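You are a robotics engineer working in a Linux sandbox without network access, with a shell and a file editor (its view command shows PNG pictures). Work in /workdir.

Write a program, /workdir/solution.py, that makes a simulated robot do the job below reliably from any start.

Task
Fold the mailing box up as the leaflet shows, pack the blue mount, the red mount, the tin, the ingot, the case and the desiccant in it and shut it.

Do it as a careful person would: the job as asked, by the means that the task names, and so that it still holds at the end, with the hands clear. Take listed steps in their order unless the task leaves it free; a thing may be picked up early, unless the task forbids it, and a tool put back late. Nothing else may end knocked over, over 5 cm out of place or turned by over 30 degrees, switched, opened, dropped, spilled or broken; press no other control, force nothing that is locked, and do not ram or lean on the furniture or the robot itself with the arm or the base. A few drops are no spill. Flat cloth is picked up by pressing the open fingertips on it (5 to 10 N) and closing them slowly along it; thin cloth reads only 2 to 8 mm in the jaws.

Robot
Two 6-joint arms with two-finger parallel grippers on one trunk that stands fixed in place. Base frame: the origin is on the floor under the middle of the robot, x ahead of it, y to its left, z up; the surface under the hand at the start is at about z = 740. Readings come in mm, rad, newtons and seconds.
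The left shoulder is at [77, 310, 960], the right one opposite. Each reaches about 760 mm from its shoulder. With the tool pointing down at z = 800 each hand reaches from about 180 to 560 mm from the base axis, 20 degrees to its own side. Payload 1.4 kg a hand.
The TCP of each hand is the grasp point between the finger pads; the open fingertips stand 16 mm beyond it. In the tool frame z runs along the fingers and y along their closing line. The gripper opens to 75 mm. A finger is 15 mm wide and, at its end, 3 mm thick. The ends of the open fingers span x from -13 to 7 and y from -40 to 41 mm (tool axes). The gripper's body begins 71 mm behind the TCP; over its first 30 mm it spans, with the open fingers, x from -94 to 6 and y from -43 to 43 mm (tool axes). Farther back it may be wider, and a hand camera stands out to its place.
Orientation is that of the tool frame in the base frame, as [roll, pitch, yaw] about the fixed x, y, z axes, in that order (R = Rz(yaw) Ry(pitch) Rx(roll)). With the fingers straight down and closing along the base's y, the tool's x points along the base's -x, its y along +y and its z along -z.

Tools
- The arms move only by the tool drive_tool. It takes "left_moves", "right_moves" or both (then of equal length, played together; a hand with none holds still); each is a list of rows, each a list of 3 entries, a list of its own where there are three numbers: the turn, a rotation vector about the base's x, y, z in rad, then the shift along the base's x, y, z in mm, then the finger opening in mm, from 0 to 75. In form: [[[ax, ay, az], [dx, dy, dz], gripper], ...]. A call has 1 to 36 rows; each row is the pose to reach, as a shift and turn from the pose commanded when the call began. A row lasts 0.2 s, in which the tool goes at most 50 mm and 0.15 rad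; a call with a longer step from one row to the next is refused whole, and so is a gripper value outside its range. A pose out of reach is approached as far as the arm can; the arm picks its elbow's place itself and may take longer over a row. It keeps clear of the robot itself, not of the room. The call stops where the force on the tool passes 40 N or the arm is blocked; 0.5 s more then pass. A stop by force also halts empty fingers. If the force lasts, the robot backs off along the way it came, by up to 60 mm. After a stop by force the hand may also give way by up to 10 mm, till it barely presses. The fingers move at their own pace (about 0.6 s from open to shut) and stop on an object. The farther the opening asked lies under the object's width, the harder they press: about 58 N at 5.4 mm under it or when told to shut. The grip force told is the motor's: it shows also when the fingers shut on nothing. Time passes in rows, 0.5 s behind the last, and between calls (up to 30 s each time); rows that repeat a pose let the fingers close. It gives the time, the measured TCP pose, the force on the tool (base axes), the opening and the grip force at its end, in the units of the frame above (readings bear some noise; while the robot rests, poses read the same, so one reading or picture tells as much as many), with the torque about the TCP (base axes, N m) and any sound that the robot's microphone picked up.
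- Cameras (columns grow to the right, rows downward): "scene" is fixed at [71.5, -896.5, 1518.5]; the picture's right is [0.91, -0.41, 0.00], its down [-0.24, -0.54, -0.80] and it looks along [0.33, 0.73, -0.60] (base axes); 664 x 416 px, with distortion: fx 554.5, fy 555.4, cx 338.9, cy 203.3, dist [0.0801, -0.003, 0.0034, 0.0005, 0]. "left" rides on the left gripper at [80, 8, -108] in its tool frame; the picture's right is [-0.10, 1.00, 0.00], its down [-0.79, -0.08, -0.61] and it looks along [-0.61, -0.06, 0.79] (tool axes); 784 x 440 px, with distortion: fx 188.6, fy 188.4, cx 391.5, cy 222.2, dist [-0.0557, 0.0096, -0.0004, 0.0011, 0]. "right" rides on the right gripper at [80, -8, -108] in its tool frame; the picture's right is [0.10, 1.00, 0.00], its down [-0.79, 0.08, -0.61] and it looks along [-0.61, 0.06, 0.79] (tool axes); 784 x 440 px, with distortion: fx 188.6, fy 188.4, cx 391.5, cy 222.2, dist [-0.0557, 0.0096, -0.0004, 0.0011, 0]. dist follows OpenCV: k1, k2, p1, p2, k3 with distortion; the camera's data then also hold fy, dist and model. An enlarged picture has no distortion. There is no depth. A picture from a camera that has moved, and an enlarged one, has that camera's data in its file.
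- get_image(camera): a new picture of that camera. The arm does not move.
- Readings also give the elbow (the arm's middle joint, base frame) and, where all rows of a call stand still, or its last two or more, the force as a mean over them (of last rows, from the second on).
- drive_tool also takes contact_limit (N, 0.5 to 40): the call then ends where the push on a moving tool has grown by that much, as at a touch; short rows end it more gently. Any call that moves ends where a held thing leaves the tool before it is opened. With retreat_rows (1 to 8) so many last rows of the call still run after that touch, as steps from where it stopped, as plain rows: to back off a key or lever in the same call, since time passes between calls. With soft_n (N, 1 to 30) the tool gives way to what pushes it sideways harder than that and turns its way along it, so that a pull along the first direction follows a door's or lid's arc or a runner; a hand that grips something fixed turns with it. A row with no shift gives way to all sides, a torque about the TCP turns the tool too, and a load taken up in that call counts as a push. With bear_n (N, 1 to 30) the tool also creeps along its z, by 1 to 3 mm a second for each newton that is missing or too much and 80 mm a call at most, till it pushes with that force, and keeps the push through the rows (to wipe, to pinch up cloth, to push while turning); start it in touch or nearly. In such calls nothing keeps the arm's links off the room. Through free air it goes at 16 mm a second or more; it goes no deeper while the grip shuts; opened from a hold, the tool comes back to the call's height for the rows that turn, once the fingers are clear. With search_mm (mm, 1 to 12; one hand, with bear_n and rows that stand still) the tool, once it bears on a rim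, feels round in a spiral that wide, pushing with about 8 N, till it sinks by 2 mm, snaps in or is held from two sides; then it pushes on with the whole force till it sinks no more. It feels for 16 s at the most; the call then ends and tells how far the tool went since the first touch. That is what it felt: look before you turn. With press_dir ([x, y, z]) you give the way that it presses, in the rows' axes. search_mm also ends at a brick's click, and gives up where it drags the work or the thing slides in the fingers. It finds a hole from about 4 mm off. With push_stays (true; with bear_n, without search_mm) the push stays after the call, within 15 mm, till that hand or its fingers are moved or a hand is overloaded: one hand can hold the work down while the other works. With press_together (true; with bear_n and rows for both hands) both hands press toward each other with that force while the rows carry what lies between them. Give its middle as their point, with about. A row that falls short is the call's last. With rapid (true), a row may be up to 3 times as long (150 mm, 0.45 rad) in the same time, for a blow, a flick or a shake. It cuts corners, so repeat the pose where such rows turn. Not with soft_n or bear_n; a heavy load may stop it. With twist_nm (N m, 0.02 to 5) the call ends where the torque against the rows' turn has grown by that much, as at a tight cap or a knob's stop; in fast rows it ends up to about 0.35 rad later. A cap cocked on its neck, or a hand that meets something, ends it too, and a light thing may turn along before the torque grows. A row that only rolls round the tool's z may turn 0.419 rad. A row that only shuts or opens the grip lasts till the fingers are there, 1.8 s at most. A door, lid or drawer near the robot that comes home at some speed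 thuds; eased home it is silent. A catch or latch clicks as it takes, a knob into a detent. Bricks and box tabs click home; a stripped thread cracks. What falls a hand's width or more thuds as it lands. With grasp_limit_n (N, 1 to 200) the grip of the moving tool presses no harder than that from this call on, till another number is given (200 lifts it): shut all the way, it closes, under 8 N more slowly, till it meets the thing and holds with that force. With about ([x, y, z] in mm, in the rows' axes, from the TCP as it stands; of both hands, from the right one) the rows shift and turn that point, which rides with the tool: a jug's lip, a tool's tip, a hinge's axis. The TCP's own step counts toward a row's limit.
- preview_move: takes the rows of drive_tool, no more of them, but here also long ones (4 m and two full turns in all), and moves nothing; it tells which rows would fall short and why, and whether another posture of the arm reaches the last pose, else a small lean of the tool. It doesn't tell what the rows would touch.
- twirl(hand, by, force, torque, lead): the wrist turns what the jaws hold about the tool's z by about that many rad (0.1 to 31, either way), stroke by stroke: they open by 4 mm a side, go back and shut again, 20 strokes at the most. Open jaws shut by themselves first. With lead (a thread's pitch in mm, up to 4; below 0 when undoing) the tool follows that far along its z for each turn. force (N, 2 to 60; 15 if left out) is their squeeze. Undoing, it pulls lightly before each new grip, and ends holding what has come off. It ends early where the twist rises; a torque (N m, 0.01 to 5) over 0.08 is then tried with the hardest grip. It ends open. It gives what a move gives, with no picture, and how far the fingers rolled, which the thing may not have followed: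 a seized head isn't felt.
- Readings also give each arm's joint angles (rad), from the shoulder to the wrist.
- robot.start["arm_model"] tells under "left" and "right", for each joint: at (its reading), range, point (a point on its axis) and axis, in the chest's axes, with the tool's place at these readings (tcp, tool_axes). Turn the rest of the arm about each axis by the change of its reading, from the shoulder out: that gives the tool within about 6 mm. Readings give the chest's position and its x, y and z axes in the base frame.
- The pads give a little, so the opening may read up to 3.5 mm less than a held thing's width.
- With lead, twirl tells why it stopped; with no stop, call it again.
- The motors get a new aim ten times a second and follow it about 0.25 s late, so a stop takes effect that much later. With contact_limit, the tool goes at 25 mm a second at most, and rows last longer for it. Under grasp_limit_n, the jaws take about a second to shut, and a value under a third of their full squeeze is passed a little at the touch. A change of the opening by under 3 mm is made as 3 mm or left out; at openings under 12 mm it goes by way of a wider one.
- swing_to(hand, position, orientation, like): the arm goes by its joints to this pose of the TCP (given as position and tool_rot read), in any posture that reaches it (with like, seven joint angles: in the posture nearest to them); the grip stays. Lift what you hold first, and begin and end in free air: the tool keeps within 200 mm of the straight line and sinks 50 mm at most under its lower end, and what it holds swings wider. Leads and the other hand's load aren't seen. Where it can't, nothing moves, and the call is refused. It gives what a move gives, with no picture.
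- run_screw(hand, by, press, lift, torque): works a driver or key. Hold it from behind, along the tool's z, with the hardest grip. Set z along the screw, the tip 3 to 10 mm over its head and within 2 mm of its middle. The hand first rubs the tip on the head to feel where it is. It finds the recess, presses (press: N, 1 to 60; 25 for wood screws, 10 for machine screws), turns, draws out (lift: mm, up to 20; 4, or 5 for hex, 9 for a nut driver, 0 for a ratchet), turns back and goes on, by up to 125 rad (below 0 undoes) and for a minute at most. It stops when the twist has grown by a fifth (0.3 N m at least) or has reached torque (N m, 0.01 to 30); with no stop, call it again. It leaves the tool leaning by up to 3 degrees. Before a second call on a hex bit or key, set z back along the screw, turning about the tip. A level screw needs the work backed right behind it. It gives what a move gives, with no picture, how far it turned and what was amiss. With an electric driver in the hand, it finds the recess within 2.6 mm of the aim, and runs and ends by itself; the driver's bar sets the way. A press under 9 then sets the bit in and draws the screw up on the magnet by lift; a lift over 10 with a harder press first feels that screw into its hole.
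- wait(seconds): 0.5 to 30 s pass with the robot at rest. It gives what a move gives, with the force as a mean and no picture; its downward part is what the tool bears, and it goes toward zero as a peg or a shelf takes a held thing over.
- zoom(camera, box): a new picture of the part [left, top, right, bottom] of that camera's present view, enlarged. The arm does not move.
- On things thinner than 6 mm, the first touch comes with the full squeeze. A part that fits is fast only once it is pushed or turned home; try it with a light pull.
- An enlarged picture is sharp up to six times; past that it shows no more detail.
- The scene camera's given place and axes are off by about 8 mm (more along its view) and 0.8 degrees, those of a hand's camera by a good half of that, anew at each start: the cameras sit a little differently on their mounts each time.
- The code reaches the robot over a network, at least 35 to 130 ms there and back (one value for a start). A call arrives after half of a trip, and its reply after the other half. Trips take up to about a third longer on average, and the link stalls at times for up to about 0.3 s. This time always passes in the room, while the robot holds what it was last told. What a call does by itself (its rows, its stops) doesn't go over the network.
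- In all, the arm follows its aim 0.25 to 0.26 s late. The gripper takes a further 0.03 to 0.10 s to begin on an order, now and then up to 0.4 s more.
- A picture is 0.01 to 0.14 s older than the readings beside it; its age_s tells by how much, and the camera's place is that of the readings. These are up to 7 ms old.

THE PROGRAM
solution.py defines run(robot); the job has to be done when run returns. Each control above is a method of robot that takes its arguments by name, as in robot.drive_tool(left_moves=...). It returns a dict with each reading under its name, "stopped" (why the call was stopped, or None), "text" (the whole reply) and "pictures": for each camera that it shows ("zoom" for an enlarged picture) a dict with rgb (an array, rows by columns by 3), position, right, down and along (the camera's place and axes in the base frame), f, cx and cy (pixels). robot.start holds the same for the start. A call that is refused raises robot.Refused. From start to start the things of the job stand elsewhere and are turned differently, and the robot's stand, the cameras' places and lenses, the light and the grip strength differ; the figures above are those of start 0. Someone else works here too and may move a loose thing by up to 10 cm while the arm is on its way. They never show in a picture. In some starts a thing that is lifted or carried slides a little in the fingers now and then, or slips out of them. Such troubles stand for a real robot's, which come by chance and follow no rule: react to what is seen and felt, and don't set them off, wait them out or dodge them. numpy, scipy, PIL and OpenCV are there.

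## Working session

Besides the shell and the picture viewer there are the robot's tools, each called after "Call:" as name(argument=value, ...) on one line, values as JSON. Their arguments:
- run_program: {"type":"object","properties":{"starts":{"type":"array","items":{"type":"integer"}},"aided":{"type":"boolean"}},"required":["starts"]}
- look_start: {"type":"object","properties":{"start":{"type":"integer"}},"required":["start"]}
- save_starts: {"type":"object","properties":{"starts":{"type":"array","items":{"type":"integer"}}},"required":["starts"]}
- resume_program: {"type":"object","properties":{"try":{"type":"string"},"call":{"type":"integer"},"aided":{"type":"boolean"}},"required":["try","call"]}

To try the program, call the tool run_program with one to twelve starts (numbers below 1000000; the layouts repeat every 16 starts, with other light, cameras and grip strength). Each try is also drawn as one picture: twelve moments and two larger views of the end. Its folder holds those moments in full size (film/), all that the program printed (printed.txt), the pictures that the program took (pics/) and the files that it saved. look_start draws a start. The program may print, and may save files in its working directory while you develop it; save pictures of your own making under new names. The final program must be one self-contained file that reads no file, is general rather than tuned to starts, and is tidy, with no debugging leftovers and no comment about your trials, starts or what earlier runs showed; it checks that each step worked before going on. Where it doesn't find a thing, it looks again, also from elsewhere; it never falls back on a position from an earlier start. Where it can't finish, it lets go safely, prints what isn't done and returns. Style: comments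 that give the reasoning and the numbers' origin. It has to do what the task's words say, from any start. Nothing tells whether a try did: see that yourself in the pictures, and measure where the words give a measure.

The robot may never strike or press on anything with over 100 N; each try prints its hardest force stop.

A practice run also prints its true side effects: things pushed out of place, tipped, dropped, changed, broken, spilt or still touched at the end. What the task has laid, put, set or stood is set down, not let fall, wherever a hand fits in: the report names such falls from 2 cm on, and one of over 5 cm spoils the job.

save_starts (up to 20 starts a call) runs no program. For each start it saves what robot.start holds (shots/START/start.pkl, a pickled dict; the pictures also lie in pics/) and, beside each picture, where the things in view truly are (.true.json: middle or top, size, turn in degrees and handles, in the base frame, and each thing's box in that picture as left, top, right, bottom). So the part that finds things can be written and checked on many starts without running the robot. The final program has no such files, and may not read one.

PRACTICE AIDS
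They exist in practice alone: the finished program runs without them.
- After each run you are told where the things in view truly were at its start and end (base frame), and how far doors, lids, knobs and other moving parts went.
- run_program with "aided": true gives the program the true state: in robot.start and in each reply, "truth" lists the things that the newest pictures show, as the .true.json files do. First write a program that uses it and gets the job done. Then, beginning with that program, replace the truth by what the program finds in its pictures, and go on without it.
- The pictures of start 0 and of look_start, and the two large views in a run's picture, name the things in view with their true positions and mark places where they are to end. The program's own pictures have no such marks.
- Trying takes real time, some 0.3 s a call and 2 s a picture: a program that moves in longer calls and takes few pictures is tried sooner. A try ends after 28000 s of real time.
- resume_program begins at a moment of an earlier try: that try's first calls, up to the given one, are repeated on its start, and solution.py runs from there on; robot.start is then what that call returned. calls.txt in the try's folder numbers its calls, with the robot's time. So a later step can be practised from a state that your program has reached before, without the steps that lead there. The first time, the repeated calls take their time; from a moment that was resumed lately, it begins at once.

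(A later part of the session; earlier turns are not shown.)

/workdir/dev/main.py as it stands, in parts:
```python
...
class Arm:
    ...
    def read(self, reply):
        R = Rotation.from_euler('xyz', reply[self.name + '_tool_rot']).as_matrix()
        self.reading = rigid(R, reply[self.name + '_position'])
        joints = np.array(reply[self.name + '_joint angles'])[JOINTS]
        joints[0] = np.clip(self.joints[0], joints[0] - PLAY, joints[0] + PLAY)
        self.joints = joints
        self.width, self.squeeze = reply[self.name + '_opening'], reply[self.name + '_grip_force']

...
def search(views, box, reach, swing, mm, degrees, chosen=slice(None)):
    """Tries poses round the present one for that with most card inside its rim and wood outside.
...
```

```bash
cd /workdir && for s in 222 226 228 229 230 231; do echo "=== $s"; grep -n "RAISE" runs/107_start$s/log.txt | grep -v "held thing" | cut -d: -f1 | while read n; do sed -n "$((n-8)),$((n+1))p" runs/107_start$s/log.txt | cut -c1-200; echo ..; done; done
```

```text
=== 222
[164 260s]     look:981<repeat l tip [123.3  22.2 128.2] lag [-1.7  2.2  3.2] o 74.5 g 0.0 F [-8.2, 2.6, -0.1] m 20 
[166 261s] LOOK look:985<repeat True [385.9 238.1 -36.6] moved [-1.1  1.7 -0. ] err [-2.1  1.1  0.4] ev [305.5 307. ] {'far side': (8, 7.7)} 0.4s
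[167 263s]     fork:1536<stand_up l tip [112.8  19.   38.2] lag [-1.6  1.   1.2] o 74.5 g 0.0 F [-12.1, 4.7, 1.1] m 14 
[168 264s]     fork:1536<stand_up l tip [114.   19.3  29.4] lag [-0.4  1.3  2.4] o 74.5 g 0.1 F [-7.0, 2.5, 2.5] m 14 
[169 266s]     fork:1538<stand_up l tip [109.7  18.4   4.3] lag [ 8.3  0.4 -0.9] o 74.9 g 0.5 F [5.3, -4.1, 1.8] m 13 
[170 269s]     fork:1541<stand_up l tip [104.6  16.   -2.6] lag [-4.8 -2.3 -5. ] o 73.8 g 0.0 F [1.4, -4.1, 19.4] m 13 
[171 274s]     fork:1543<stand_up l tip [102.6  16.4  -2.4] lag [-6.8 -1.9 -4.8] o 70.2 g 13.2 F [3.3, -4.3, 19.6] m 13 
[172 278s]     fork:1547<stand_up l tip [107.5  18.1  17.6] lag [ 1.9 -0.2 -1.4] o 43.9 g 0.2 F [-2.9, -0.7, -0.2] m 10 stopped in row 7 (left hand): the arm was blocked (hand on something outside); t
[172 278s] RAISE row 7 (left hand): the arm was blocked (hand on something outside); the commanded pose is now the measured one play:318 move:360 fork:1547 g:59
[172 278s] LETGO
..
=== 226
[155 228s]     look:981<repeat l tip [123.5  19.2 124.8] lag [-1.5 -0.8 -0.2] o 0.0 g 38.5 F [-10.7, 4.6, -1.1] m 38 
[157 229s] LOOK look:985<repeat True [345.5 112.1 -17.2] moved [20.7 -2.3 -1.3] err [ 7.5 -6.9 -0.2] ev [338. 339.] {'far side': (0, 0.0)} 0.4s
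[158 231s]     fork:1536<stand_up l tip [114.4  -0.5  34.8] lag [-0.4 -0.5  3. ] o 74.5 g 0.1 F [-6.6, 4.9, 0.7] m 15 
[159 232s]     fork:1536<stand_up l tip [114.3   0.   23.7] lag [-0.6  0.   3.5] o 74.5 g 0.2 F [-2.3, 1.0, 1.4] m 16 
[160 234s]     fork:1538<stand_up l tip [112.8  -0.7   7.5] lag [10.9 -0.7  2.3] o 74.8 g 0.7 F [8.3, -5.0, 2.4] m 24 
[161 236s]     fork:1541<stand_up l tip [109.1  -1.4   1.6] lag [-3.4 -0.6  0.9] o 74.5 g 0.1 F [6.5, -1.9, 19.8] m 30 
[162 242s]     fork:1543<stand_up l tip [113.1  -1.4   1.8] lag [ 0.6 -0.5  1.1] o 60.5 g 9.4 F [1.8, -0.3, 21.9] m 30 
[163 245s]     fork:1547<stand_up l tip [117.2  -0.   17.1] lag [6.8 0.8 2.8] o 42.7 g 0.1 F [1.9, 0.2, -1.1] m 49 stopped in row 6 (left hand): the arm was blocked (hand on something outside); the co
[163 245s] RAISE row 6 (left hand): the arm was blocked (hand on something outside); the commanded pose is now the measured one play:318 move:360 fork:1547 g:59
[163 245s] LETGO
..
[257 408s]     look:981<repeat l tip [ 98.5  19.2 125.5] lag [-0.7 -0.8  0.5] o 74.5 g 0.1 F [-9.4, 2.0, -1.3] m 36  stops so far: 1
[259 409s] LOOK look:985<repeat True [410.6 187.    0.4] moved [4.8 0.4 0.3] err [ 8.6 -7.  -0.6] ev [338.6 382. ] {'near side': (11, 11.4), 'far front ear': (-9, -1.1), 'far back ear': (-8, -1.1)} 0.
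[260 412s]     fork:1536<stand_up l tip [-114.1   10.4   75. ] lag [-0.1  0.4 -2.5] o 74.5 g 0.1 F [4.5, -1.4, -0.9] m 41  stops so far: 1
[261 413s]     fork:1536<stand_up l tip [-115.    11.3   29.3] lag [-1.   1.3  0.1] o 74.5 g 0.1 F [0.0, -0.5, 1.6] m 36  stops so far: 1
[262 415s]     fork:1538<stand_up l tip [-112.8   10.3    3.5] lag [-11.8   0.3  -1.7] o 74.8 g 1.2 F [-7.7, -0.1, 6.2] m 37  stops so far: 1
[263 417s]     fork:1541<stand_up l tip [-110.5    7.3    0.2] lag [ 2.1 -2.9 -2.1] o 74.0 g 0.1 F [-8.2, -0.1, 21.4] m 41  stops so far: 1
[264 423s]     fork:1543<stand_up l tip [-106.5    7.3    0.5] lag [ 6.1 -2.8 -1.9] o 66.2 g 11.6 F [-5.8, -1.0, 17.7] m 42  stops so far: 1
[265 425s]     fork:1547<stand_up l tip [-109.6   11.    21.5] lag [-0.6  0.9  3.5] o 53.2 g 0.2 F [0.8, -0.3, 0.7] m 25 stopped in row 7 (left hand): the force on the tool passed its limit at 40 N (t
[265 425s] RAISE row 7 (left hand): the force on the tool passed its limit at 40 N (the readings are from after the stop); the commanded pose is now the measured one play:318 move:360 fork:1547 g:59
[265 425s] LETGO
..
=== 228
[342 558s]     look:981<repeat l tip [ 85.3  21.2 125.1] lag [-1.4 -1.2  0.1] o 0.0 g 44.3 F [-9.9, 2.1, -1.6] m 39 
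[344 559s] LOOK look:985<repeat True [434.  188.9   3.1] moved [14.   1.9 -0.6] err [ -2.  -10.1  -0.9] ev [331.1 336. ] {} 0.2s
[345 562s]     fork:1536<stand_up l tip [-109.3   -1.2   77.6] lag [ 0.6 -1.2 -0.2] o 75.0 g 0.1 F [8.0, -3.1, -0.8] m 50 
[346 563s]     fork:1536<stand_up l tip [-108.3   -1.5   43.7] lag [ 1.6 -1.5  2.1] o 75.0 g 0.0 F [2.2, -1.0, 2.2] m 47 
[347 566s]     fork:1538<stand_up l tip [-106.7    0.1    3.8] lag [-9.9  0.1 -1.4] o 75.0 g 0.1 F [-8.2, 1.4, 3.9] m 47 
[348 567s]     fork:1541<stand_up l tip [-107.3   -1.7    0.4] lag [-0.7 -1.6 -1.9] o 74.4 g 0.0 F [-9.4, 1.1, 20.6] m 51 
[349 573s]     fork:1543<stand_up l tip [-105.2   -1.9    0.5] lag [ 1.3 -1.8 -1.9] o 68.0 g 10.7 F [-5.4, -0.5, 19.3] m 52 
[350 575s]     fork:1547<stand_up l tip [-97.   -3.   13.3] lag [ 5.9 -2.9 -5.1] o 51.3 g 3.4 F [-1.6, -1.9, 15.4] m 24 
[351 576s] RAISE stopped (left hand): the force on the tool passed its limit at 40 N (the readings are from after the stop); the commanded pose is now the measured one wait:298 fork:1548 g:59 stand_up
[351 576s] LETGO
..
=== 229
[299 474s]     look:981<repeat l tip [ 91.8  19.3 126.4] lag [-0.1 -1.2  1.4] o 74.6 g 0.1 F [7.9, -3.3, 0.3] m 36 
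[301 475s] LOOK look:985<repeat True [435.7 190.3   2.8] moved [22.3  2.   2. ] err [ 9.7 -4.7 -0.2] ev [348.6 356. ] {'near side': (21, 23.7)} 0.4s
[302 478s]     fork:1536<stand_up l tip [-109.     0.4   76.8] lag [ 2.5  0.4 -1.1] o 74.6 g 0.0 F [6.1, -1.6, -1.9] m 50 
[303 479s]     fork:1536<stand_up l tip [-109.9   -2.4   40.3] lag [ 1.6 -2.4  2.4] o 74.6 g 0.1 F [0.3, 0.0, 2.4] m 46 
[304 482s]     fork:1538<stand_up l tip [-109.2   -1.7    3.1] lag [-10.7  -1.7  -2.2] o 74.9 g 1.5 F [-4.2, -1.8, 5.7] m 46 
[305 483s]     fork:1541<stand_up l tip [-107.7   -3.8    0.9] lag [ 1.3 -1.9 -1.4] o 73.8 g 0.2 F [-6.8, -2.9, 20.3] m 50 
[306 489s]     fork:1543<stand_up l tip [-104.7   -4.1    0.6] lag [ 4.3 -2.2 -1.7] o 67.1 g 11.7 F [-7.3, 0.2, 18.1] m 51 
[307 491s]     fork:1547<stand_up l tip [-106.3   -0.2   21.1] lag [-0.9  1.8  2.9] o 52.8 g 0.2 F [0.4, -0.8, 1.2] m 20 stopped in row 7 (left hand): the force on the tool passed its limit at 40 N (t
[307 491s] RAISE row 7 (left hand): the force on the tool passed its limit at 40 N (the readings are from after the stop); the commanded pose is now the measured one play:318 move:360 fork:1547 g:59
[307 491s] LETGO
..
=== 230
[232 376s]     look:981<repeat l tip [ 91.8  22.2 127.1] lag [-3.2  2.2  2.1] o 25.0 g 0.0 F [-7.1, -0.3, -1.8] m 39 
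[234 377s] LOOK look:985<repeat True [407.5 186.9   0.3] moved [-2.5 -0.1  0.3] err [-0.5 -4.1  0.3] ev [330.5 334. ] {'far side': (87, 86.5)} 0.4s
[234 377s] STEP fold_near_side cpu 14
[235 380s]     fork:1536<stand_up l tip [-116.    -1.2   77.3] lag [-1.1 -1.2 -0.6] o 74.9 g 0.1 F [6.4, -2.3, -0.5] m 42 
[236 381s]     fork:1536<stand_up l tip [-114.9   -1.8   20.9] lag [-0.  -1.8  0.7] o 74.9 g 0.1 F [-0.7, 0.0, 3.3] m 36 
[237 383s]     fork:1538<stand_up l tip [-114.8   -0.3    3.6] lag [-12.9  -0.3  -1.7] o 75.0 g 0.1 F [-7.8, 1.9, 5.8] m 37 
[238 385s]     fork:1541<stand_up l tip [-115.9   -2.2    0.7] lag [-1.4 -1.6 -0. ] o 74.9 g 0.0 F [-6.0, 1.0, 20.3] m 39 
[239 386s]     fork:1543<stand_up l tip [-120.8    2.3    2.5] lag [-6.3  2.8  1.8] o 66.4 g 0.1 F [1.1, -0.8, -0.4] m 40 stopped in row 1 (left hand): the force on the tool passed its limit at 40 N (
[239 386s] RAISE row 1 (left hand): the force on the tool passed its limit at 40 N (the readings are from after the stop); the commanded pose is now the measured one play:318 grip:372 fork:1543 g:59
[239 386s] LETGO
..
=== 231
[160 257s]     look:981<repeat l tip [122.5  16.4 124.6] lag [-2.5 -3.6 -0.4] o 75.0 g 0.1 F [-10.1, 7.5, -1.3] m 35 
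[162 258s] LOOK look:985<repeat True [329.   99.1 -13.9] moved [-13.2   3.4  -1.3] err [ 9.  -2.9  0.1] ev [286.6 291. ] {'far side': (22, 20.3)} 0.4s
[163 260s]     fork:1536<stand_up l tip [111.1  12.   49.1] lag [-0.3  2.   1.4] o 75.0 g 0.0 F [-5.9, 3.9, 2.1] m 16 
[164 261s]     fork:1536<stand_up l tip [111.5  11.6  41.9] lag [0.  1.6 3.8] o 75.0 g 0.1 F [-9.6, 7.4, 1.7] m 17 
[165 264s]     fork:1538<stand_up l tip [110.   11.3   6.3] lag [11.6  1.3  1.1] o 75.0 g 0.0 F [6.8, -2.5, 2.1] m 27 
[166 266s]     fork:1541<stand_up l tip [105.8  12.2   0.3] lag [-4.   0.9 -2.1] o 74.5 g 0.0 F [8.9, -3.3, 20.9] m 35 
[167 272s]     fork:1543<stand_up l tip [103.   11.7   0.3] lag [-6.8  0.4 -2. ] o 67.0 g 11.0 F [3.2, 1.7, 21.1] m 35 
[168 274s]     fork:1547<stand_up l tip [98.2 11.6 12.6] lag [-8.   0.4 -5.6] o 49.6 g 3.8 F [0.9, -0.2, 19.2] m 52 
[169 275s] RAISE stopped (left hand): the force on the tool passed its limit at 40 N (the readings are from after the stop); the commanded pose is now the measured one wait:298 fork:1548 g:59 stand_up
[169 275s] LETGO
..
```

```bash
cd /workdir && cat > dev/fk.py <<'EOF'
import sys,glob,re
rows=[]
for run in sys.argv[1:]:
  for d in sorted(glob.glob(f'runs/{run}_start*')):
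    try: L=open(d+'/log.txt').read().split('\n')
    except: continue
    cur=None;last={}
    for l in L:
        if 'LOOK' in l:
            m=re.findall(r"'(far|near) side': \((-?\d+), (-?[\d.]+)\)",l)
            for a,b,c in m: last[a]=float(c)
            if cur:
                cur['after']=last.get(cur['side']) if any(a==cur['side'] for a,_,_ in m) else None;rows.append(cur);cur=None
        m=re.search(r'fork:(\d+)<\w+ l tip \[\s*(-?[\d.]+)\s+(-?[\d.]+)\s+(-?[\d.]+)\s*\].* o ([\d.]+) g ([\d.]+) F \[(.*?)\] m (\d+)(.*)',l)
        if m:
            side='far' if float(m[2])>0 else 'near'
            if not cur: cur=dict(d=d[5:],side=side,before=last.get(side,0),calls=[],stop='')
            cur['calls'].append((int(m[1]),float(m[2]),float(m[4]),float(m[5]),float(m[6]),eval('['+m[7]+']')))
        if cur and 'RAISE' in l: cur['stop']=('B' if 'blocked' in l else 'F' if 'force' in l else '?')+str(len(cur['calls']))
print(len(rows),'forks',sum(bool(r['stop']) for r in rows),'stops')
for r in rows:
    c=r['calls']
    s=' '.join(f'{x[3]:.0f}/{x[4]:.0f}/z{x[2]:.0f}/F{x[5][2]:.0f}' for x in c[-5:-1] ) if not r['stop'] else ' '.join(f'{x[3]:.0f}/{x[4]:.0f}/z{x[2]:.0f}/F{x[5][2]:.0f}' for x in c[3:])
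    print(r['d'][-3:],r['side'][0],f"{r['before']:.0f}->{r['after']}",r['stop'],s)
EOF
python3 dev/fk.py 106 107 | head -150 | cut -c1-110
```

```text
178 forks 9 stops
208 f 0->9.7  75/0/z-0/F20 63/11/z-2/F20 48/0/z9/F16 48/0/z14/F-2
208 f 10->21.9  75/0/z-2/F20 74/10/z-1/F20 56/2/z13/F15 50/0/z17/F-2
208 f 22->29.0  74/0/z-1/F19 67/12/z-2/F20 46/2/z10/F14 49/0/z17/F-1
208 n 0->11.6  75/0/z-2/F18 74/15/z-2/F16 45/0/z9/F16 48/0/z16/F0
208 n 12->24.8  75/0/z-0/F19 74/14/z-0/F18 60/1/z15/F20 50/0/z18/F2
208 n 25->31.3  74/0/z-0/F20 70/10/z-0/F19 54/4/z13/F16 47/0/z20/F3
209 f 0->12.8  75/0/z-2/F22 66/11/z-1/F19 63/9/z12/F14 69/0/z17/F-1
209 f 13->23.2  74/0/z-1/F20 69/11/z-1/F19 54/2/z12/F15 50/0/z16/F0
209 f 23->29.8  74/0/z-2/F19 67/14/z-0/F20 50/4/z12/F14 48/0/z18/F-3
209 n 0->10.7  75/0/z0/F20 64/13/z-1/F21 55/0/z11/F13 49/0/z18/F1
209 n 11->20.6  74/0/z-0/F17 68/14/z-0/F16 57/9/z14/F20 50/0/z22/F3
209 n 21->30.7  75/0/z-1/F20 74/12/z-0/F17 51/4/z12/F16 48/0/z20/F2
210 f 0->8.8  75/0/z0/F21 58/9/z1/F20 45/0/z10/F18 47/0/z15/F-1
210 f 9->18.4  74/0/z0/F20 68/14/z0/F20 59/4/z14/F18 50/0/z18/F-5
210 f 18->26.7  74/0/z1/F20 68/14/z0/F21 55/4/z13/F20 49/0/z17/F-0
210 f 27->33.4  74/0/z1/F20 67/12/z0/F21 39/12/z11/F13 45/0/z16/F2
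210 n 0->10.6 F6 75/0/z2/F25 61/11/z0/F23 56/0/z20/F-0
210 n 11->23.4  74/0/z1/F18 74/13/z1/F19 60/0/z16/F11 50/0/z19/F1
210 n 23->29.6  74/0/z1/F20 67/13/z1/F19 48/3/z13/F17 48/0/z17/F1
211 f 0->13.5  74/0/z1/F20 66/10/z0/F21 62/9/z13/F19 68/0/z17/F-2
211 f 14->23.2  74/0/z1/F19 69/15/z0/F21 58/4/z15/F19 49/0/z17/F-5
211 f 23->30.2  74/0/z-1/F19 67/11/z-1/F21 46/7/z12/F21 47/0/z15/F-2
211 n 0->15.0  74/0/z-2/F18 74/14/z-2/F18 69/8/z14/F16 75/0/z23/F1
211 n 15->27.0  74/0/z-0/F18 74/14/z-0/F18 58/3/z14/F17 50/0/z20/F1
211 n 27->40.9  74/0/z-0/F19 74/12/z-0/F18 56/4/z14/F17 44/0/z22/F-1
212 f 0->9.2  75/0/z-1/F22 60/11/z-2/F20 46/0/z7/F16 48/0/z14/F0
212 f 9->17.9  75/0/z-1/F19 70/10/z-2/F20 60/6/z12/F17 50/0/z17/F-3
212 f 18->25.4  74/0/z-1/F21 68/16/z-1/F22 56/3/z11/F16 49/0/z16/F-3
212 f 25->31.3  74/0/z-2/F20 66/11/z-1/F21 42/0/z9/F17 46/0/z16/F-4
212 n 0->10.1  75/0/z1/F20 57/10/z-0/F20 47/0/z11/F12 48/0/z16/F-3
212 n 10->19.3  75/0/z0/F17 67/13/z0/F15 53/3/z14/F16 50/0/z21/F2
212 n 19->28.0  74/0/z-0/F20 71/11/z0/F19 55/4/z14/F16 49/0/z20/F2
212 n 28->33.6  74/0/z0/F20 69/10/z0/F18 52/3/z14/F18 46/0/z24/F2
213 f 0->9.4  75/0/z2/F21 60/9/z1/F21 42/0/z10/F18 47/0/z16/F-2
213 f 9->20.3  74/0/z1/F20 68/10/z0/F21 55/3/z14/F13 51/0/z17/F-2
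213 f 20->28.8  74/0/z0/F22 70/9/z1/F20 56/4/z13/F18 48/0/z18/F-4
213 n 0->15.9  75/0/z1/F20 71/9/z0/F20 66/9/z15/F17 72/0/z23/F-2
213 n 16->26.8  75/0/z0/F20 74/13/z1/F18 61/3/z16/F18 50/0/z18/F2
213 n 27->34.3  74/0/z1/F20 68/12/z1/F18 53/5/z14/F18 45/0/z23/F-1
214 f 0->8.8  75/0/z-1/F19 62/11/z-2/F19 52/0/z9/F14 48/0/z14/F-2
214 f 9->20.3 B6 74/0/z-2/F19 71/15/z-1/F20 53/0/z21/F3
214 f 20->27.3  74/0/z-2/F20 67/11/z-1/F20 54/3/z11/F12 49/0/z17/F-2
214 f 27->34.3  74/0/z-1/F20 68/11/z-1/F20 49/0/z11/F10 44/1/z15/F2
214 n 0->7.8  74/0/z2/F22 55/13/z1/F21 42/0/z10/F15 49/0/z15/F-2
214 n 8->18.5  74/0/z1/F19 68/14/z1/F18 48/6/z13/F19 50/0/z22/F1
214 n 18->29.4  75/0/z1/F20 74/14/z1/F19 60/5/z15/F18 48/0/z23/F2
215 f 0->8.9  75/0/z-0/F21 60/10/z1/F20 42/0/z9/F18 48/0/z15/F-2
215 f 9->19.6  74/0/z-0/F21 68/14/z-0/F21 56/3/z13/F17 51/0/z17/F-1
215 f 20->27.1  74/0/z-1/F20 67/11/z-1/F20 56/4/z13/F18 49/0/z16/F-1
215 n 0->17.1  75/0/z-2/F16 74/14/z-2/F16 70/8/z14/F18 75/0/z25/F2
215 n 17->29.0  74/0/z0/F17 74/13/z0/F16 60/4/z15/F17 48/0/z19/F2
215 n 29->50.6  75/0/z0/F20 72/12/z1/F19 51/3/z13/F17 43/0/z18/F0
216 f 0->8.9  75/0/z-4/F19 62/10/z-5/F18 44/0/z6/F14 50/0/z16/F-4
216 f 9->19.7  74/0/z-5/F20 72/12/z-5/F18 60/2/z10/F16 49/0/z17/F-4
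216 f 20->27.5  74/0/z-4/F18 71/11/z-5/F18 50/4/z9/F16 48/0/z16/F0
216 n 0->1.1  75/0/z-0/F21 65/12/z-1/F19 44/0/z8/F14 49/0/z20/F3
216 n 1->6.2  75/0/z0/F20 57/9/z-0/F20 44/0/z9/F17 50/0/z15/F-2
216 n 6->12.8  74/0/z-0/F20 64/12/z-1/F21 43/0/z9/F14 50/0/z15/F-4
216 n 13->18.0  74/0/z-0/F17 66/12/z0/F16 51/2/z12/F12 50/0/z18/F1
216 n 18->20.8  74/0/z-0/F18 68/9/z-0/F18 51/1/z12/F15 50/0/z20/F1
216 n 21->24.4  74/0/z-0/F20 68/9/z-1/F18 48/4/z11/F12 48/0/z19/F-1
216 n 24->29.0  74/0/z-1/F19 71/11/z-0/F17 55/3/z13/F13 48/0/z19/F-0
216 n 29->51.1  74/0/z-1/F16 38/4/z-1/F14 37/0/z7/F18 43/0/z25/F2
217 f 0->0.6  74/0/z1/F21 68/12/z1/F21 50/0/z12/F18 50/0/z15/F-4
217 f 1->9.6  75/0/z1/F22 58/9/z0/F20 42/0/z10/F15 48/0/z16/F-4
217 f 10->20.0  74/0/z1/F19 68/16/z-0/F21 44/17/z13/F17 50/0/z17/F-3
217 f 20->27.0  74/0/z0/F20 67/14/z0/F20 53/3/z14/F17 48/0/z16/F0
217 f 27->33.9  74/0/z0/F21 67/10/z-0/F21 49/4/z14/F15 45/0/z16/F-4
217 n 0->11.3  75/1/z1/F23 65/9/z-0/F22 48/0/z11/F16 47/0/z17/F-2
217 n 11->21.8  74/0/z0/F19 70/11/z1/F18 57/4/z15/F19 50/0/z21/F1
217 n 22->28.5  74/0/z0/F21 67/12/z0/F18 52/4/z14/F17 47/0/z22/F0
217 n 28->51.6  74/0/z1/F18 36/4/z1/F15 35/0/z9/F18 40/0/z18/F-2
218 f 0->6.9  75/0/z-4/F19 64/11/z-4/F20 50/0/z8/F14 48/0/z14/F-0
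218 f 7->18.7  74/0/z-4/F19 71/15/z-3/F20 45/0/z9/F16 47/0/z16/F-2
218 f 19->26.8  75/0/z-3/F18 70/12/z-3/F19 56/3/z12/F10 48/0/z17/F-1
218 f 27->32.5  74/0/z-4/F20 67/10/z-3/F18 45/2/z10/F15 45/0/z15/F-3
218 n 0->7.1  75/0/z0/F22 61/11/z-1/F22 44/0/z9/F16 49/0/z15/F-2
218 n 7->19.0  75/0/z-1/F18 74/15/z-1/F16 61/3/z14/F15 48/0/z20/F-2
218 n 19->28.1  74/0/z-1/F21 73/10/z-0/F18 56/3/z13/F13 48/0/z18/F-1
218 n 28->51.0  75/0/z-0/F17 38/3/z-1/F16 37/0/z7/F19 43/0/z22/F2
219 f 0->3.4  75/0/z-0/F21 61/10/z-1/F20 42/0/z8/F16 47/0/z14/F0
219 f 3->8.7  75/0/z0/F21 54/8/z-1/F21 42/0/z9/F15 48/0/z15/F-4
219 f 9->19.6  74/0/z-1/F21 68/14/z-2/F19 56/1/z13/F20 50/0/z17/F-4
219 f 20->26.8  74/0/z-1/F20 67/14/z-1/F20 52/4/z13/F16 48/0/z17/F-4
219 f 27->53.5  74/0/z-1/F20 46/6/z-0/F20 36/0/z7/F20 42/0/z14/F-4
219 n 0->11.5  75/0/z0/F20 65/13/z-0/F21 54/0/z12/F11 50/0/z16/F3
219 n 12->23.7  75/0/z0/F18 74/14/z-0/F19 62/4/z15/F17 50/0/z21/F-0
219 n 24->29.8  74/0/z0/F20 67/13/z-0/F18 41/5/z11/F15 47/0/z18/F-2
219 n 30->51.0  74/0/z1/F20 38/3/z-0/F16 37/0/z9/F22 44/0/z27/F2
220 f 0->9.7  75/1/z-3/F20 66/10/z-3/F19 43/0/z7/F14 49/0/z14/F-2
220 f 10->19.0  74/0/z-3/F18 70/12/z-2/F18 58/2/z11/F15 49/0/z17/F-4
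220 f 19->25.9  74/0/z-3/F18 69/9/z-3/F19 46/3/z10/F14 47/0/z16/F-3
220 f 26->30.1  74/0/z-3/F20 62/11/z-3/F19 46/6/z9/F18 46/0/z15/F-1
220 n 0->4.7  75/0/z0/F20 55/12/z-1/F20 44/0/z10/F16 47/0/z15/F-3
220 n 5->4.5  75/0/z-0/F20 62/8/z-1/F20 44/0/z10/F15 50/0/z15/F-3
220 n 4->11.5  75/0/z-1/F14 72/11/z-1/F18 61/0/z12/F13 49/0/z18/F-0
220 n 12->21.3  75/0/z-1/F18 74/15/z-1/F18 58/0/z14/F17 50/0/z18/F2
220 n 21->25.1  74/0/z-1/F19 66/9/z-0/F17 47/0/z12/F12 49/0/z21/F-1
220 n 25->28.0  75/0/z-1/F18 71/9/z-0/F17 44/1/z11/F11 48/0/z21/F1
220 n 28->32.4  74/0/z-1/F17 68/8/z-0/F18 49/0/z12/F13 46/0/z22/F1
221 f 0->9.7  75/0/z-1/F20 62/11/z-2/F19 57/6/z10/F16 48/0/z15/F-3
221 f 10->20.4  74/0/z-2/F20 68/14/z-2/F20 57/5/z13/F17 51/0/z17/F-1
221 f 20->27.4  74/0/z-1/F20 67/12/z-2/F20 52/4/z11/F13 50/0/z16/F-1
221 n 0->10.1  74/0/z-2/F20 74/14/z-2/F15 56/0/z12/F14 48/0/z16/F1
221 n 10->24.7  75/0/z-0/F19 74/14/z-0/F17 50/3/z12/F16 50/0/z21/F2
221 n 25->32.1  74/0/z-0/F20 70/10/z0/F16 41/6/z11/F16 47/0/z23/F1
222 f 0->7.7  75/0/z-2/F19 64/8/z-2/F19 43/0/z6/F13 49/0/z15/F-4
222 f 8->19.4 B6 74/0/z-3/F19 70/13/z-2/F20 44/0/z18/F-0
222 f 19->27.5  74/0/z-2/F20 69/14/z-3/F19 43/12/z8/F13 50/0/z16/F-1
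222 n 0->12.3  75/0/z-2/F19 74/13/z-2/F18 62/0/z12/F18 49/0/z23/F2
222 n 12->25.2  75/0/z-0/F18 74/13/z-0/F18 61/3/z14/F16 50/0/z20/F1
222 n 25->31.9  74/0/z-0/F18 68/12/z-0/F18 53/4/z13/F14 46/0/z15/F0
223 f 0->7.9  75/0/z-1/F19 61/11/z-1/F20 44/0/z7/F17 50/0/z15/F-1
223 f 8->16.5  74/0/z-2/F21 69/16/z-1/F20 55/1/z11/F16 49/0/z17/F-3
223 f 16->24.6  74/0/z-2/F19 68/15/z-2/F20 55/5/z11/F18 50/0/z16/F-1
223 f 25->28.9  74/0/z-1/F19 69/8/z-2/F20 41/3/z8/F14 46/0/z15/F-5
223 n 0->16.8  75/0/z-3/F18 74/15/z-3/F17 50/1/z10/F16 50/0/z16/F2
223 n 17->27.8  75/0/z-0/F19 74/14/z-0/F18 58/2/z14/F14 49/0/z22/F2
223 n 28->32.1  75/0/z-0/F20 74/13/z-0/F20 54/2/z13/F18 47/0/z21/F2
224 f 0->8.6  75/0/z-0/F22 59/11/z-2/F20 45/0/z8/F15 47/0/z15/F-2
224 f 9->19.5  74/0/z-1/F19 69/8/z-2/F19 58/2/z12/F16 51/0/z17/F2
224 f 20->26.9  74/0/z-2/F20 68/15/z-2/F20 47/3/z10/F18 50/0/z16/F-1
224 f 27->32.4  74/0/z-1/F18 67/10/z-1/F19 40/11/z8/F13 47/0/z17/F-1
224 n 0->2.1  74/0/z-3/F19 74/13/z-3/F16 53/0/z11/F14 48/0/z18/F1
224 n 2->15.0  75/0/z-2/F18 74/14/z-2/F17 66/9/z14/F21 48/0/z21/F-0
224 n 15->27.2  75/0/z-0/F19 74/14/z-0/F19 55/2/z13/F15 49/0/z22/F-1
224 n 27->32.6  74/0/z-0/F20 68/10/z-0/F18 45/1/z11/F16 45/0/z22/F2
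225 f 0->8.7  75/0/z-2/F21 68/9/z-2/F20 57/0/z10/F16 48/0/z12/F0
225 f 9->19.9  74/0/z-2/F20 70/14/z-1/F20 49/0/z12/F12 49/0/z15/F1
225 f 20->28.7  74/0/z-2/F18 71/12/z-1/F18 55/2/z13/F16 49/0/z17/F0
225 n 0->10.0  75/0/z-0/F22 65/10/z-0/F20 47/0/z10/F10 48/0/z19/F-1
225 n 10->22.6  75/0/z-1/F20 74/13/z-0/F18 60/2/z14/F18 50/0/z18/F2
225 n 23->29.3  74/0/z-1/F19 68/13/z-1/F18 41/3/z10/F14 47/0/z17/F2
226 f 0->8.5 B6 74/0/z2/F20 60/9/z2/F22 43/0/z17/F-1
226 f 8->19.8  74/0/z1/F20 68/13/z1/F21 47/1/z13/F12 50/0/z18/F-3
226 f 20->27.8  74/0/z2/F22 68/13/z1/F21 54/3/z14/F13 49/0/z17/F-2
226 f 28->48.9  74/0/z1/F21 67/8/z1/F22 51/2/z12/F18 44/1/z16/F-0
226 n 0->11.4  75/0/z1/F25 59/11/z0/F22 49/4/z12/F16 48/0/z15/F1
226 n 11->20.1 F6 74/0/z0/F21 66/12/z0/F18 53/0/z22/F1
226 n 20->30.7  74/0/z1/F20 74/13/z1/F18 55/3/z15/F11 48/0/z21/F2
227 f 0->10.4  75/0/z0/F20 65/12/z0/F21 42/0/z9/F17 48/0/z14/F0
227 f 10->20.9  74/0/z-0/F20 68/14/z-0/F20 59/5/z15/F18 50/0/z17/F-2
227 f 21->28.4  75/0/z-1/F20 68/14/z-1/F20 54/3/z14/F18 48/0/z17/F-2
227 n 0->13.8  75/0/z-2/F22 74/15/z-2/F18 69/7/z14/F16 48/0/z19/F2
227 n 14->26.1  75/0/z-0/F20 74/14/z-0/F17 60/2/z15/F18 50/0/z25/F3
227 n 26->40.0  75/0/z-0/F20 74/10/z0/F18 48/1/z13/F9 45/0/z23/F2
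228 f 0->3.1  75/0/z-1/F19 63/11/z-1/F19 47/0/z8/F16 49/0/z15/F-2
228 f 3->7.8  75/0/z1/F21 52/8/z-2/F21 42/0/z8/F15 48/0/z16/F-1
228 f 8->18.1  75/0/z-1/F21 68/15/z-1/F20 58/1/z12/F13 50/0/z17/F0
```

```bash
cd /workdir && grep -h "RAISE.*passed its limit at" runs/*/log.txt | sed -E 's/.*limit at ([0-9]+) N.*measured one/\1/' | awk '{k=$1; f=""; for(i=2;i<=NF;i++){split($i,a,":"); if(a[1]!="play"&&a[1]!="move"&&a[1]!="grip"&&a[1]!="wait"&&a[1]!="g"&&f=="") f=a[1]}; print k, f}' | sort -n | uniq -c | tail -30; echo; n=$(grep -n "^351 " runs/107_start228/full.txt | cut -d: -f1); sed -n "${n},$((n+8))p" runs/107_start228/full.txt | cut -c1-260
```

```text
      3 40 call
      2 40 clamp
     12 40 fork
      2 40 let_go
      2 40 seat_tabs
      3 40 transfer

351 wait [374.8 175.6 728.4] [ 337.4 -294.   964.8] [ 23.3  52.2  91.7  52.6  79.5 -71.2] t: 575.7
left_position: [340.8, 189.6, 773.6]
left_tool_rot: [-2.66, -0.014, 1.573]
left_contact_force: [1.1, 0.0, 0.0]
left_mean force: [-3.72, 0.54, 14.87]
left_torque: [0.05, 0.11, 0.04]
left_opening: 45.5
left_grip_force: 0.0
left_joint angles: [0.412, 0.85, 0.0, 1.585, 1.159, 1.396, -1.194]
```

```bash
cd /workdir && cat src/f_carry.py
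```

```text
# ---------------------------------------------------------------- moving the things

# Rows as in GAUGING. The right hand's views cover the table wherever that hand can reach.
SURVEY = [(320, -400, 190, 100, 0, 0), (470, -400, 190, 100, 10, 180), (470, -220, 190, 260, 10, 190),
          (320, -220, 190, 260, 0, 0), (320, -20, 190, 270, 0, 0), (460, -20, 190, 270, 15, 215)]
GRIP_HEIGHT = 6.0  # of the fingertips over the underside of what they hold: three times their error


def hand_points():
    """Points on the shut fingers and on the rest of the hand, and which way each moves on opening.

    The sizes of the fingers' ends, the body and the camera are given; the taper is from pictures.
    """
    def block(low, high, step):
        return np.array(list(itertools.product(*[np.linspace(a, b, int((b - a) / step) + 2)
                                                 for a, b in zip(low, high)])))

    def slab(z):
        back = np.interp(-z, [-16, 5, 35, 62], [-7, -22, -45, -88])
        thickness = np.interp(-z, [-16, -3, 3, 15, 30, 50], [3, 6, 8, 12, 18, 26])
        return block((back, 0, z), (6, thickness, z + 0.1), 12)[::2]

    one = np.vstack([slab(z) for z in np.linspace(16, -66, 12)])
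    body = np.vstack([block((-96, -44, -95), (8, 44, -71), 22), block((72, -21, -135), (100, 21, -100), 22),
                      block((-74, -30, -200), (-14, 30, -110), 35)])
    return np.vstack([one, one * (1, -1, 1), body]), np.repeat([1, -1, 0], [len(one), len(one), len(body)])


HAND, HAND_SIDE = hand_points()


def room(job, tool, opening, item):
    """How near the hand at this pose comes to anything but the item, in mm."""
    points = apply(tool, HAND + np.outer(HAND_SIDE, Y) * opening / 2)
    x, y, z = points.T
    deck = 186 + max(job.right.errors[13], 0)  # the robot's front; it keeps its readings clear of that
    gaps = [z[HAND[:, 2] < -25].min() - TABLE - 8,  # the table, for all but the fingers' ends
            np.maximum(x - deck, z - 905)[z > 830].min(initial=99),
            np.maximum(job.far + 0.2 * (z - TABLE) - x, job.leaflet_end - y).min() - 15]  # it leans back
    gaps += [other.distance(points).min() for other in job.items if other is not item]
    for M, panel in zip(job.box.frames()[1:], list(PANELS.values())[1:]):
        local = apply(inv(M), points)
        outside = (local[:, :2] @ panel.walls.T - panel.limits).max(1)
        gaps.append(np.maximum(outside, np.abs(local[:, 2] - CARD / 2) - CARD / 2).min())
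    return min(gaps)


def survey(job):
    """Finds the things that are not packed yet, and the table's top."""
    job.rest(job.left)
    views = [job.view(job.right, stance(*pose)) for pose in SURVEY]
    if job.table is None:
        wood, _ = chart(views, 'wood', 0)
        top = cv2.morphologyEx((wood > 0.5).astype(np.uint8), cv2.MORPH_OPEN, disc(9))
        job.table = cv2.morphologyEx(top, cv2.MORPH_CLOSE, disc(70)) > 0  # closes over the things
    # The tin comes last, when the places of the others are known.
    missing = [item for item in sorted(job.items, key=lambda item: item.colour == 'silver')
               if not item.packed and not item.find(views, possible(job, item))]
    if missing:  # it is looked for again from other places
        views += [job.view(job.right, stance(x + 30, y + 70, 150, 180, lean, side))
                  for x, y, _, _, lean, side in SURVEY]
        for item in missing:
            if not item.find(views, possible(job, item)):
                raise Failed(f'the {item.name} is not to be found')


def possible(job, item):
    """Where on the map an item can be. Only the tin can be mixed up, with card and with labels."""
    if item.colour != 'silver':
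        return cv2.dilate(job.table.astype(np.uint8), disc(30)) > 0
    points = grid(MAP_X, MAP_Y, TABLE)
    local = apply(inv(job.box.pose), points)
    others = [other.distance(points) > 12 for other in job.items
              if other is not item and other.pose is not None]
    flat = [panel.covers(local, 10) for name, panel in PANELS.items()
            if all(abs(job.box.angles[link]) < 45 for link in lineage(name))]
    return job.table & np.all(others, axis=0) & ~np.any(flat, axis=0)


def holds(job, item, grasp, poses, opening):
    """Of the item's poses, that at which the right hand is best off: its merit and the pose.

    Merit is the hand's room in mm, 9 being ample, less what is awkward about the posture. The
    wrist rolls some 115 degrees each way, and the hand has to get 65 mm above the grasp.
    """
    arm, best = job.right, (-np.inf, None)
    for pose in poses:
        tool = pose @ grasp
        twist = abs(wrap(heading(tool[:3, 0] * (1, 1, 0)) - heading(arm.points[0] - tool[:3, 3])))
        merit = min(room(job, tool, opening, item), 9) - twist / 60 if twist < 115 else -np.inf
        if merit > best[0]:
            q, miss = arm.solve(tool)
            merit -= 12 * max(0, 0.9 - q[2])  # a stretched arm is unsteady
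            merit -= 5 * sum(np.abs(tool - tried).max() < 8 and gap(tool, tried)[1] < 0.12
                             for tried in job.misses)
            if (merit > best[0] and miss < 1.5 and arm.margin(q) > 3
                    and arm.solve(shift(0, 0, 65) @ tool, q)[1] < 12):
                best = (merit, pose)
    return best


def alike(item, pose):
    """The poses in which an item looks the same."""
    return [pose @ rigid(turn(Z, angle)) for angle in range(0, 360, 15 if item.round else 180)]


def plan_grasp(job, item, goals):
    """The best way to bring an item to one of the goals: merit, grasp, width, start and goal."""
    best = (-np.inf,)
    ways = [(0, item.width)] if item.round else [(0, item.width), (90, item.length)]
    for (across, width), lean in itertools.product(ways, (0, 10, 20, 30, 40, 48, -10, -20, -30, -40, -50)):
        if best[0] > 18 - abs(lean) / 8:  # the most that a grasp of this lean could have
            continue
        grasp = put(upright(across, lean, across), (0, 0, GRIP_HEIGHT + 6 * sin(abs(lean))), (-2, 0, 14))
        first, start = holds(job, item, grasp, alike(item, item.pose), min(width + 20, 75))
        if first + 9 - abs(lean) / 8 > best[0]:
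            second, goal = holds(job, item, grasp, goals, width + 8)
            merit = first + second - abs(lean) / 8 - 3 * max(0, 4 - min(first, second))
            if merit > best[0]:
                best = (merit, grasp, width, start, goal)
    return best


def spy(job, item, tool):
    """Looks for the item again from over a grasp, and tells whether it is still there.

    Someone may have moved it meanwhile. The fingers have 10 mm to spare on each side, so the
    planned grasp holds for a shift of 8 mm, or a turn of 13 degrees.
    """
    before = item.pose
    views = [job.view(job.right, shift(0, 0, 75) @ tool @ shift(-25, 0, 0))]
    pose, quality = item.match(views, *before[:2, 3])
    if quality > 0.55 and np.linalg.norm(pose[:3, 3] - before[:3, 3]) < 8:
        item.pose = pose
        return item.round or abs(wrap(heading(pose[:3, 0]) - heading(before[:3, 0]), 180)) < 13
    job.rig.swing(job.right, shift(0, 0, 130) @ tool)
    survey(job)
    if np.linalg.norm(item.pose[:3, 3] - before[:3, 3]) > 4:
        return False
    item.pose = before
    job.travel(job.right, shift(0, 0, 75) @ tool)
    return True


def convey(job, take, leave):
    """Carries what the right hand holds from one pose to another and sets it down.

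    It is carried low, so that it would not fall far: 34 mm clears the other things (22 mm), and
    only the box's walls (50 mm) call for more.
    """
    rig, arm = job.rig, job.right
    front = job.box.pose[1, 3] - 140 if job.box.angles['near side'] > 45 else np.inf
    height = 62 if take[1, 3] > front - 20 else 34
    rig.move(arm, shift(0, 0, height) @ take, mm=15)
    if leave[1, 3] > front + 50:
        # On the way in, the hand turns with the arm, so that the wrist's roll stays as it is.
        place = np.array([leave[0, 3], front, leave[2, 3]])
        more = heading(place - arm.points[0]) - heading(leave[:3, 3] - arm.points[0])
        ahead = rigid(turn(Z, more) @ leave[:3, :3], place)
        rig.swing(arm, shift(0, 0, height) @ ahead)
        rig.move(arm, [shift(0, 0, 61) @ ahead, shift(0, 0, 59) @ leave], mm=25, slack=40)
    else:
        rig.swing(arm, shift(0, 0, height) @ leave)
    rig.move(arm, shift(0, 0, 26) @ leave, mm=20)
    rig.steer(arm, shift(0, 0, 24) @ leave)  # takes out the friction's lag, just over the neighbours
    rig.move(arm, shift(0, 0, -2) @ leave, mm=10)


def draw_near(job, item):
    """Drags a thing nearer under the shut fingertips: so laid, the hand reaches 60 mm farther."""
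    def on_top(R):
        return put(R, apply(item.pose, (0, 0, item.height + 2)))

    rig, arm = job.rig, job.right
    home = heading(arm.points[0] - item.pose[:3, 3])
    R = max((upright(home + side, 54, home) for side in (90, -90)),
            key=lambda R: room(job, on_top(R), 0, item))
    if spy(job, item, on_top(R)):
        start = inv(rig.frame) @ on_top(R)
        end = inv(rig.frame) @ shift(60 * cos(home), 60 * sin(home), 0) @ on_top(R)
        rig.move(arm, shift(0, 0, 20) @ start, 0, slack=40)
        rig.move(arm, [start, start, end, end], push=[None, -6 * Z, -6 * Z, None], mm=8)
        item.drawn = True
        rig.move(arm, shift(0, 0, 70) @ end, mm=20, slack=40)


def transfer(job, item, goals):
    """Takes an item to one of the goals with the right hand, and tells whether it got there."""
    def held():
        return abs(arm.width - width) < 6  # the pads give by up to 3.5 mm

    rig, arm = job.rig, job.right
    merit, *plan = plan_grasp(job, item, goals)
    job.rest(job.left)
    rig.grip(arm, 75, 0)
    far = np.linalg.norm((item.pose[:3, 3] - arm.points[0])[:2]) > 620  # where the arm is nearly straight
    if far and (not plan or (merit < 2 and not item.drawn)):
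        draw_near(job, item)
        return False
    if not plan:
        raise Failed(f'the {item.name} is out of reach')
    grasp, width, start, goal = plan
    if not spy(job, item, start @ grasp):
        return False
    take = min(alike(item, item.pose), key=lambda pose: gap(pose, start)[1]) @ grasp
    frame, rig.frame, done = rig.frame, np.eye(4), False
    job.misses.append(take)
    try:
        rig.move(arm, shift(0, 0, 35) @ take, min(width + 20, 75))
        rig.move(arm, take, mm=12)
        rig.grip(arm, 0, 3, grasp_limit_n=30)  # half of the full squeeze is ample for things this light
        if held():
            job.misses.pop()
            convey(job, take, goal @ grasp)
            done, item.pose = held(), goal
    except Failed:
        with contextlib.suppress(Failed):
            rig.grip(arm, arm.opening)
            if held() and rig.tip(arm)[2] > TABLE + 20:  # it is not let fall, but put back
                rig.move(arm, shift(0, 0, TABLE + 68 - rig.tip(arm)[2]) @ arm.pose(), mm=15, slack=70)
                rig.swing(arm, shift(0, 0, 60) @ take)
                rig.move(arm, take, mm=12)
    finally:
        rig.frame = frame
    rig.grip(arm, min(width + (8 if done else 20), 75), 1, grasp_limit_n=200)
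    rig.move(arm, inv(frame) @ shift(0, 0, max(0, TABLE + 85 - apply(arm.pose(), TIP)[2])) @ arm.pose(),
             mm=25, slack=70)
    return done


def in_the_way(job, points, sweep):
    """Whether things at these points would be met by the blank or by the hands that fold it.

    The limits round the blank's poses in `sweep` are its outline and 35 mm for a thing's size.
    """
    x, y = points[..., 0] - job.offset, points[..., 1]
    met = (y > -140) & (x > 250) & (x < 555)  # where the right hand works on the front wall
    for pose in sweep:
        u, v, _ = np.moveaxis(apply(inv(pose), points), -1, 0)
        met |= ((np.abs(u) < 180) & (v > -175)) | ((np.abs(u) < 130) & (v > -225))
    return met


def parking(job, item, barred):
    """Free places for an item, the handiest first, each as the poses that it may have there.

    Best are those 260 to 440 mm from the shoulder, with room for the open hand and off the edge.
    """
    points = grid(MAP_X, MAP_Y, TABLE)
    edge = cv2.distanceTransform(job.table.astype(np.uint8), cv2.DIST_L2, 5) * CELL
    space = np.min([other.distance(points) for other in job.items if other is not item], axis=0)
    reach = np.linalg.norm((points - job.right.points[0])[..., :2], axis=-1)
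    cost = (np.maximum(reach - 440, 0) + 3 * np.maximum(260 - reach, 0) + 6 * np.maximum(70 - space, 0)
            + 0.15 * np.linalg.norm(points - item.pose[:3, 3], axis=-1) + 3 * np.maximum(60 - edge, 0))
    cost[barred | (edge < 40) | (space < 42) | (points[..., 0] < 270)] = np.inf
    for _ in range(4):
        i, j = np.unravel_index(cost.argmin(), cost.shape)
        if np.isfinite(cost[i, j]):
            facing = heading(points[i, j] - job.right.points[0])
            yield [pose for more in ((0,) if item.round else (0, 90))
                   for pose in alike(item, on_table(MAP_X[i], MAP_Y[j], facing + more))]
        cost[max(i - 10, 0):i + 11, max(j - 10, 0):j + 11] = np.inf


def clear_way(job):
    """Sets aside what lies where the box is to be folded."""
    survey(job)
    drawn = shift(*lack(job)) @ job.box.pose  # the blank's way is that of the next two steps
    sweep = [between(drawn, job.spot(370, 187), t, np.zeros(3)) for t in np.linspace(0, 1, 6)]
    sweep += [job.box.pose, job.spot(385, 160, 27)]
    barred = cv2.dilate(in_the_way(job, grid(MAP_X, MAP_Y, TABLE), sweep).astype(np.uint8), disc(12)) > 0
    for _ in range(16):
        blocking = [item for item in job.items if in_the_way(job, item.pose[:3, 3], sweep)]
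        if not blocking:
            job.rest(job.right)
            return
        choices = [(plan_grasp(job, item, goals)[0], item, goals) for item in blocking
                   for goals in itertools.islice(parking(job, item, barred), 2)]
        if not choices:
            break
        _, item, goals = max(choices, key=lambda choice: choice[0])
        if not transfer(job, item, goals):
            survey(job)
    raise Failed('no room could be made for folding')
```

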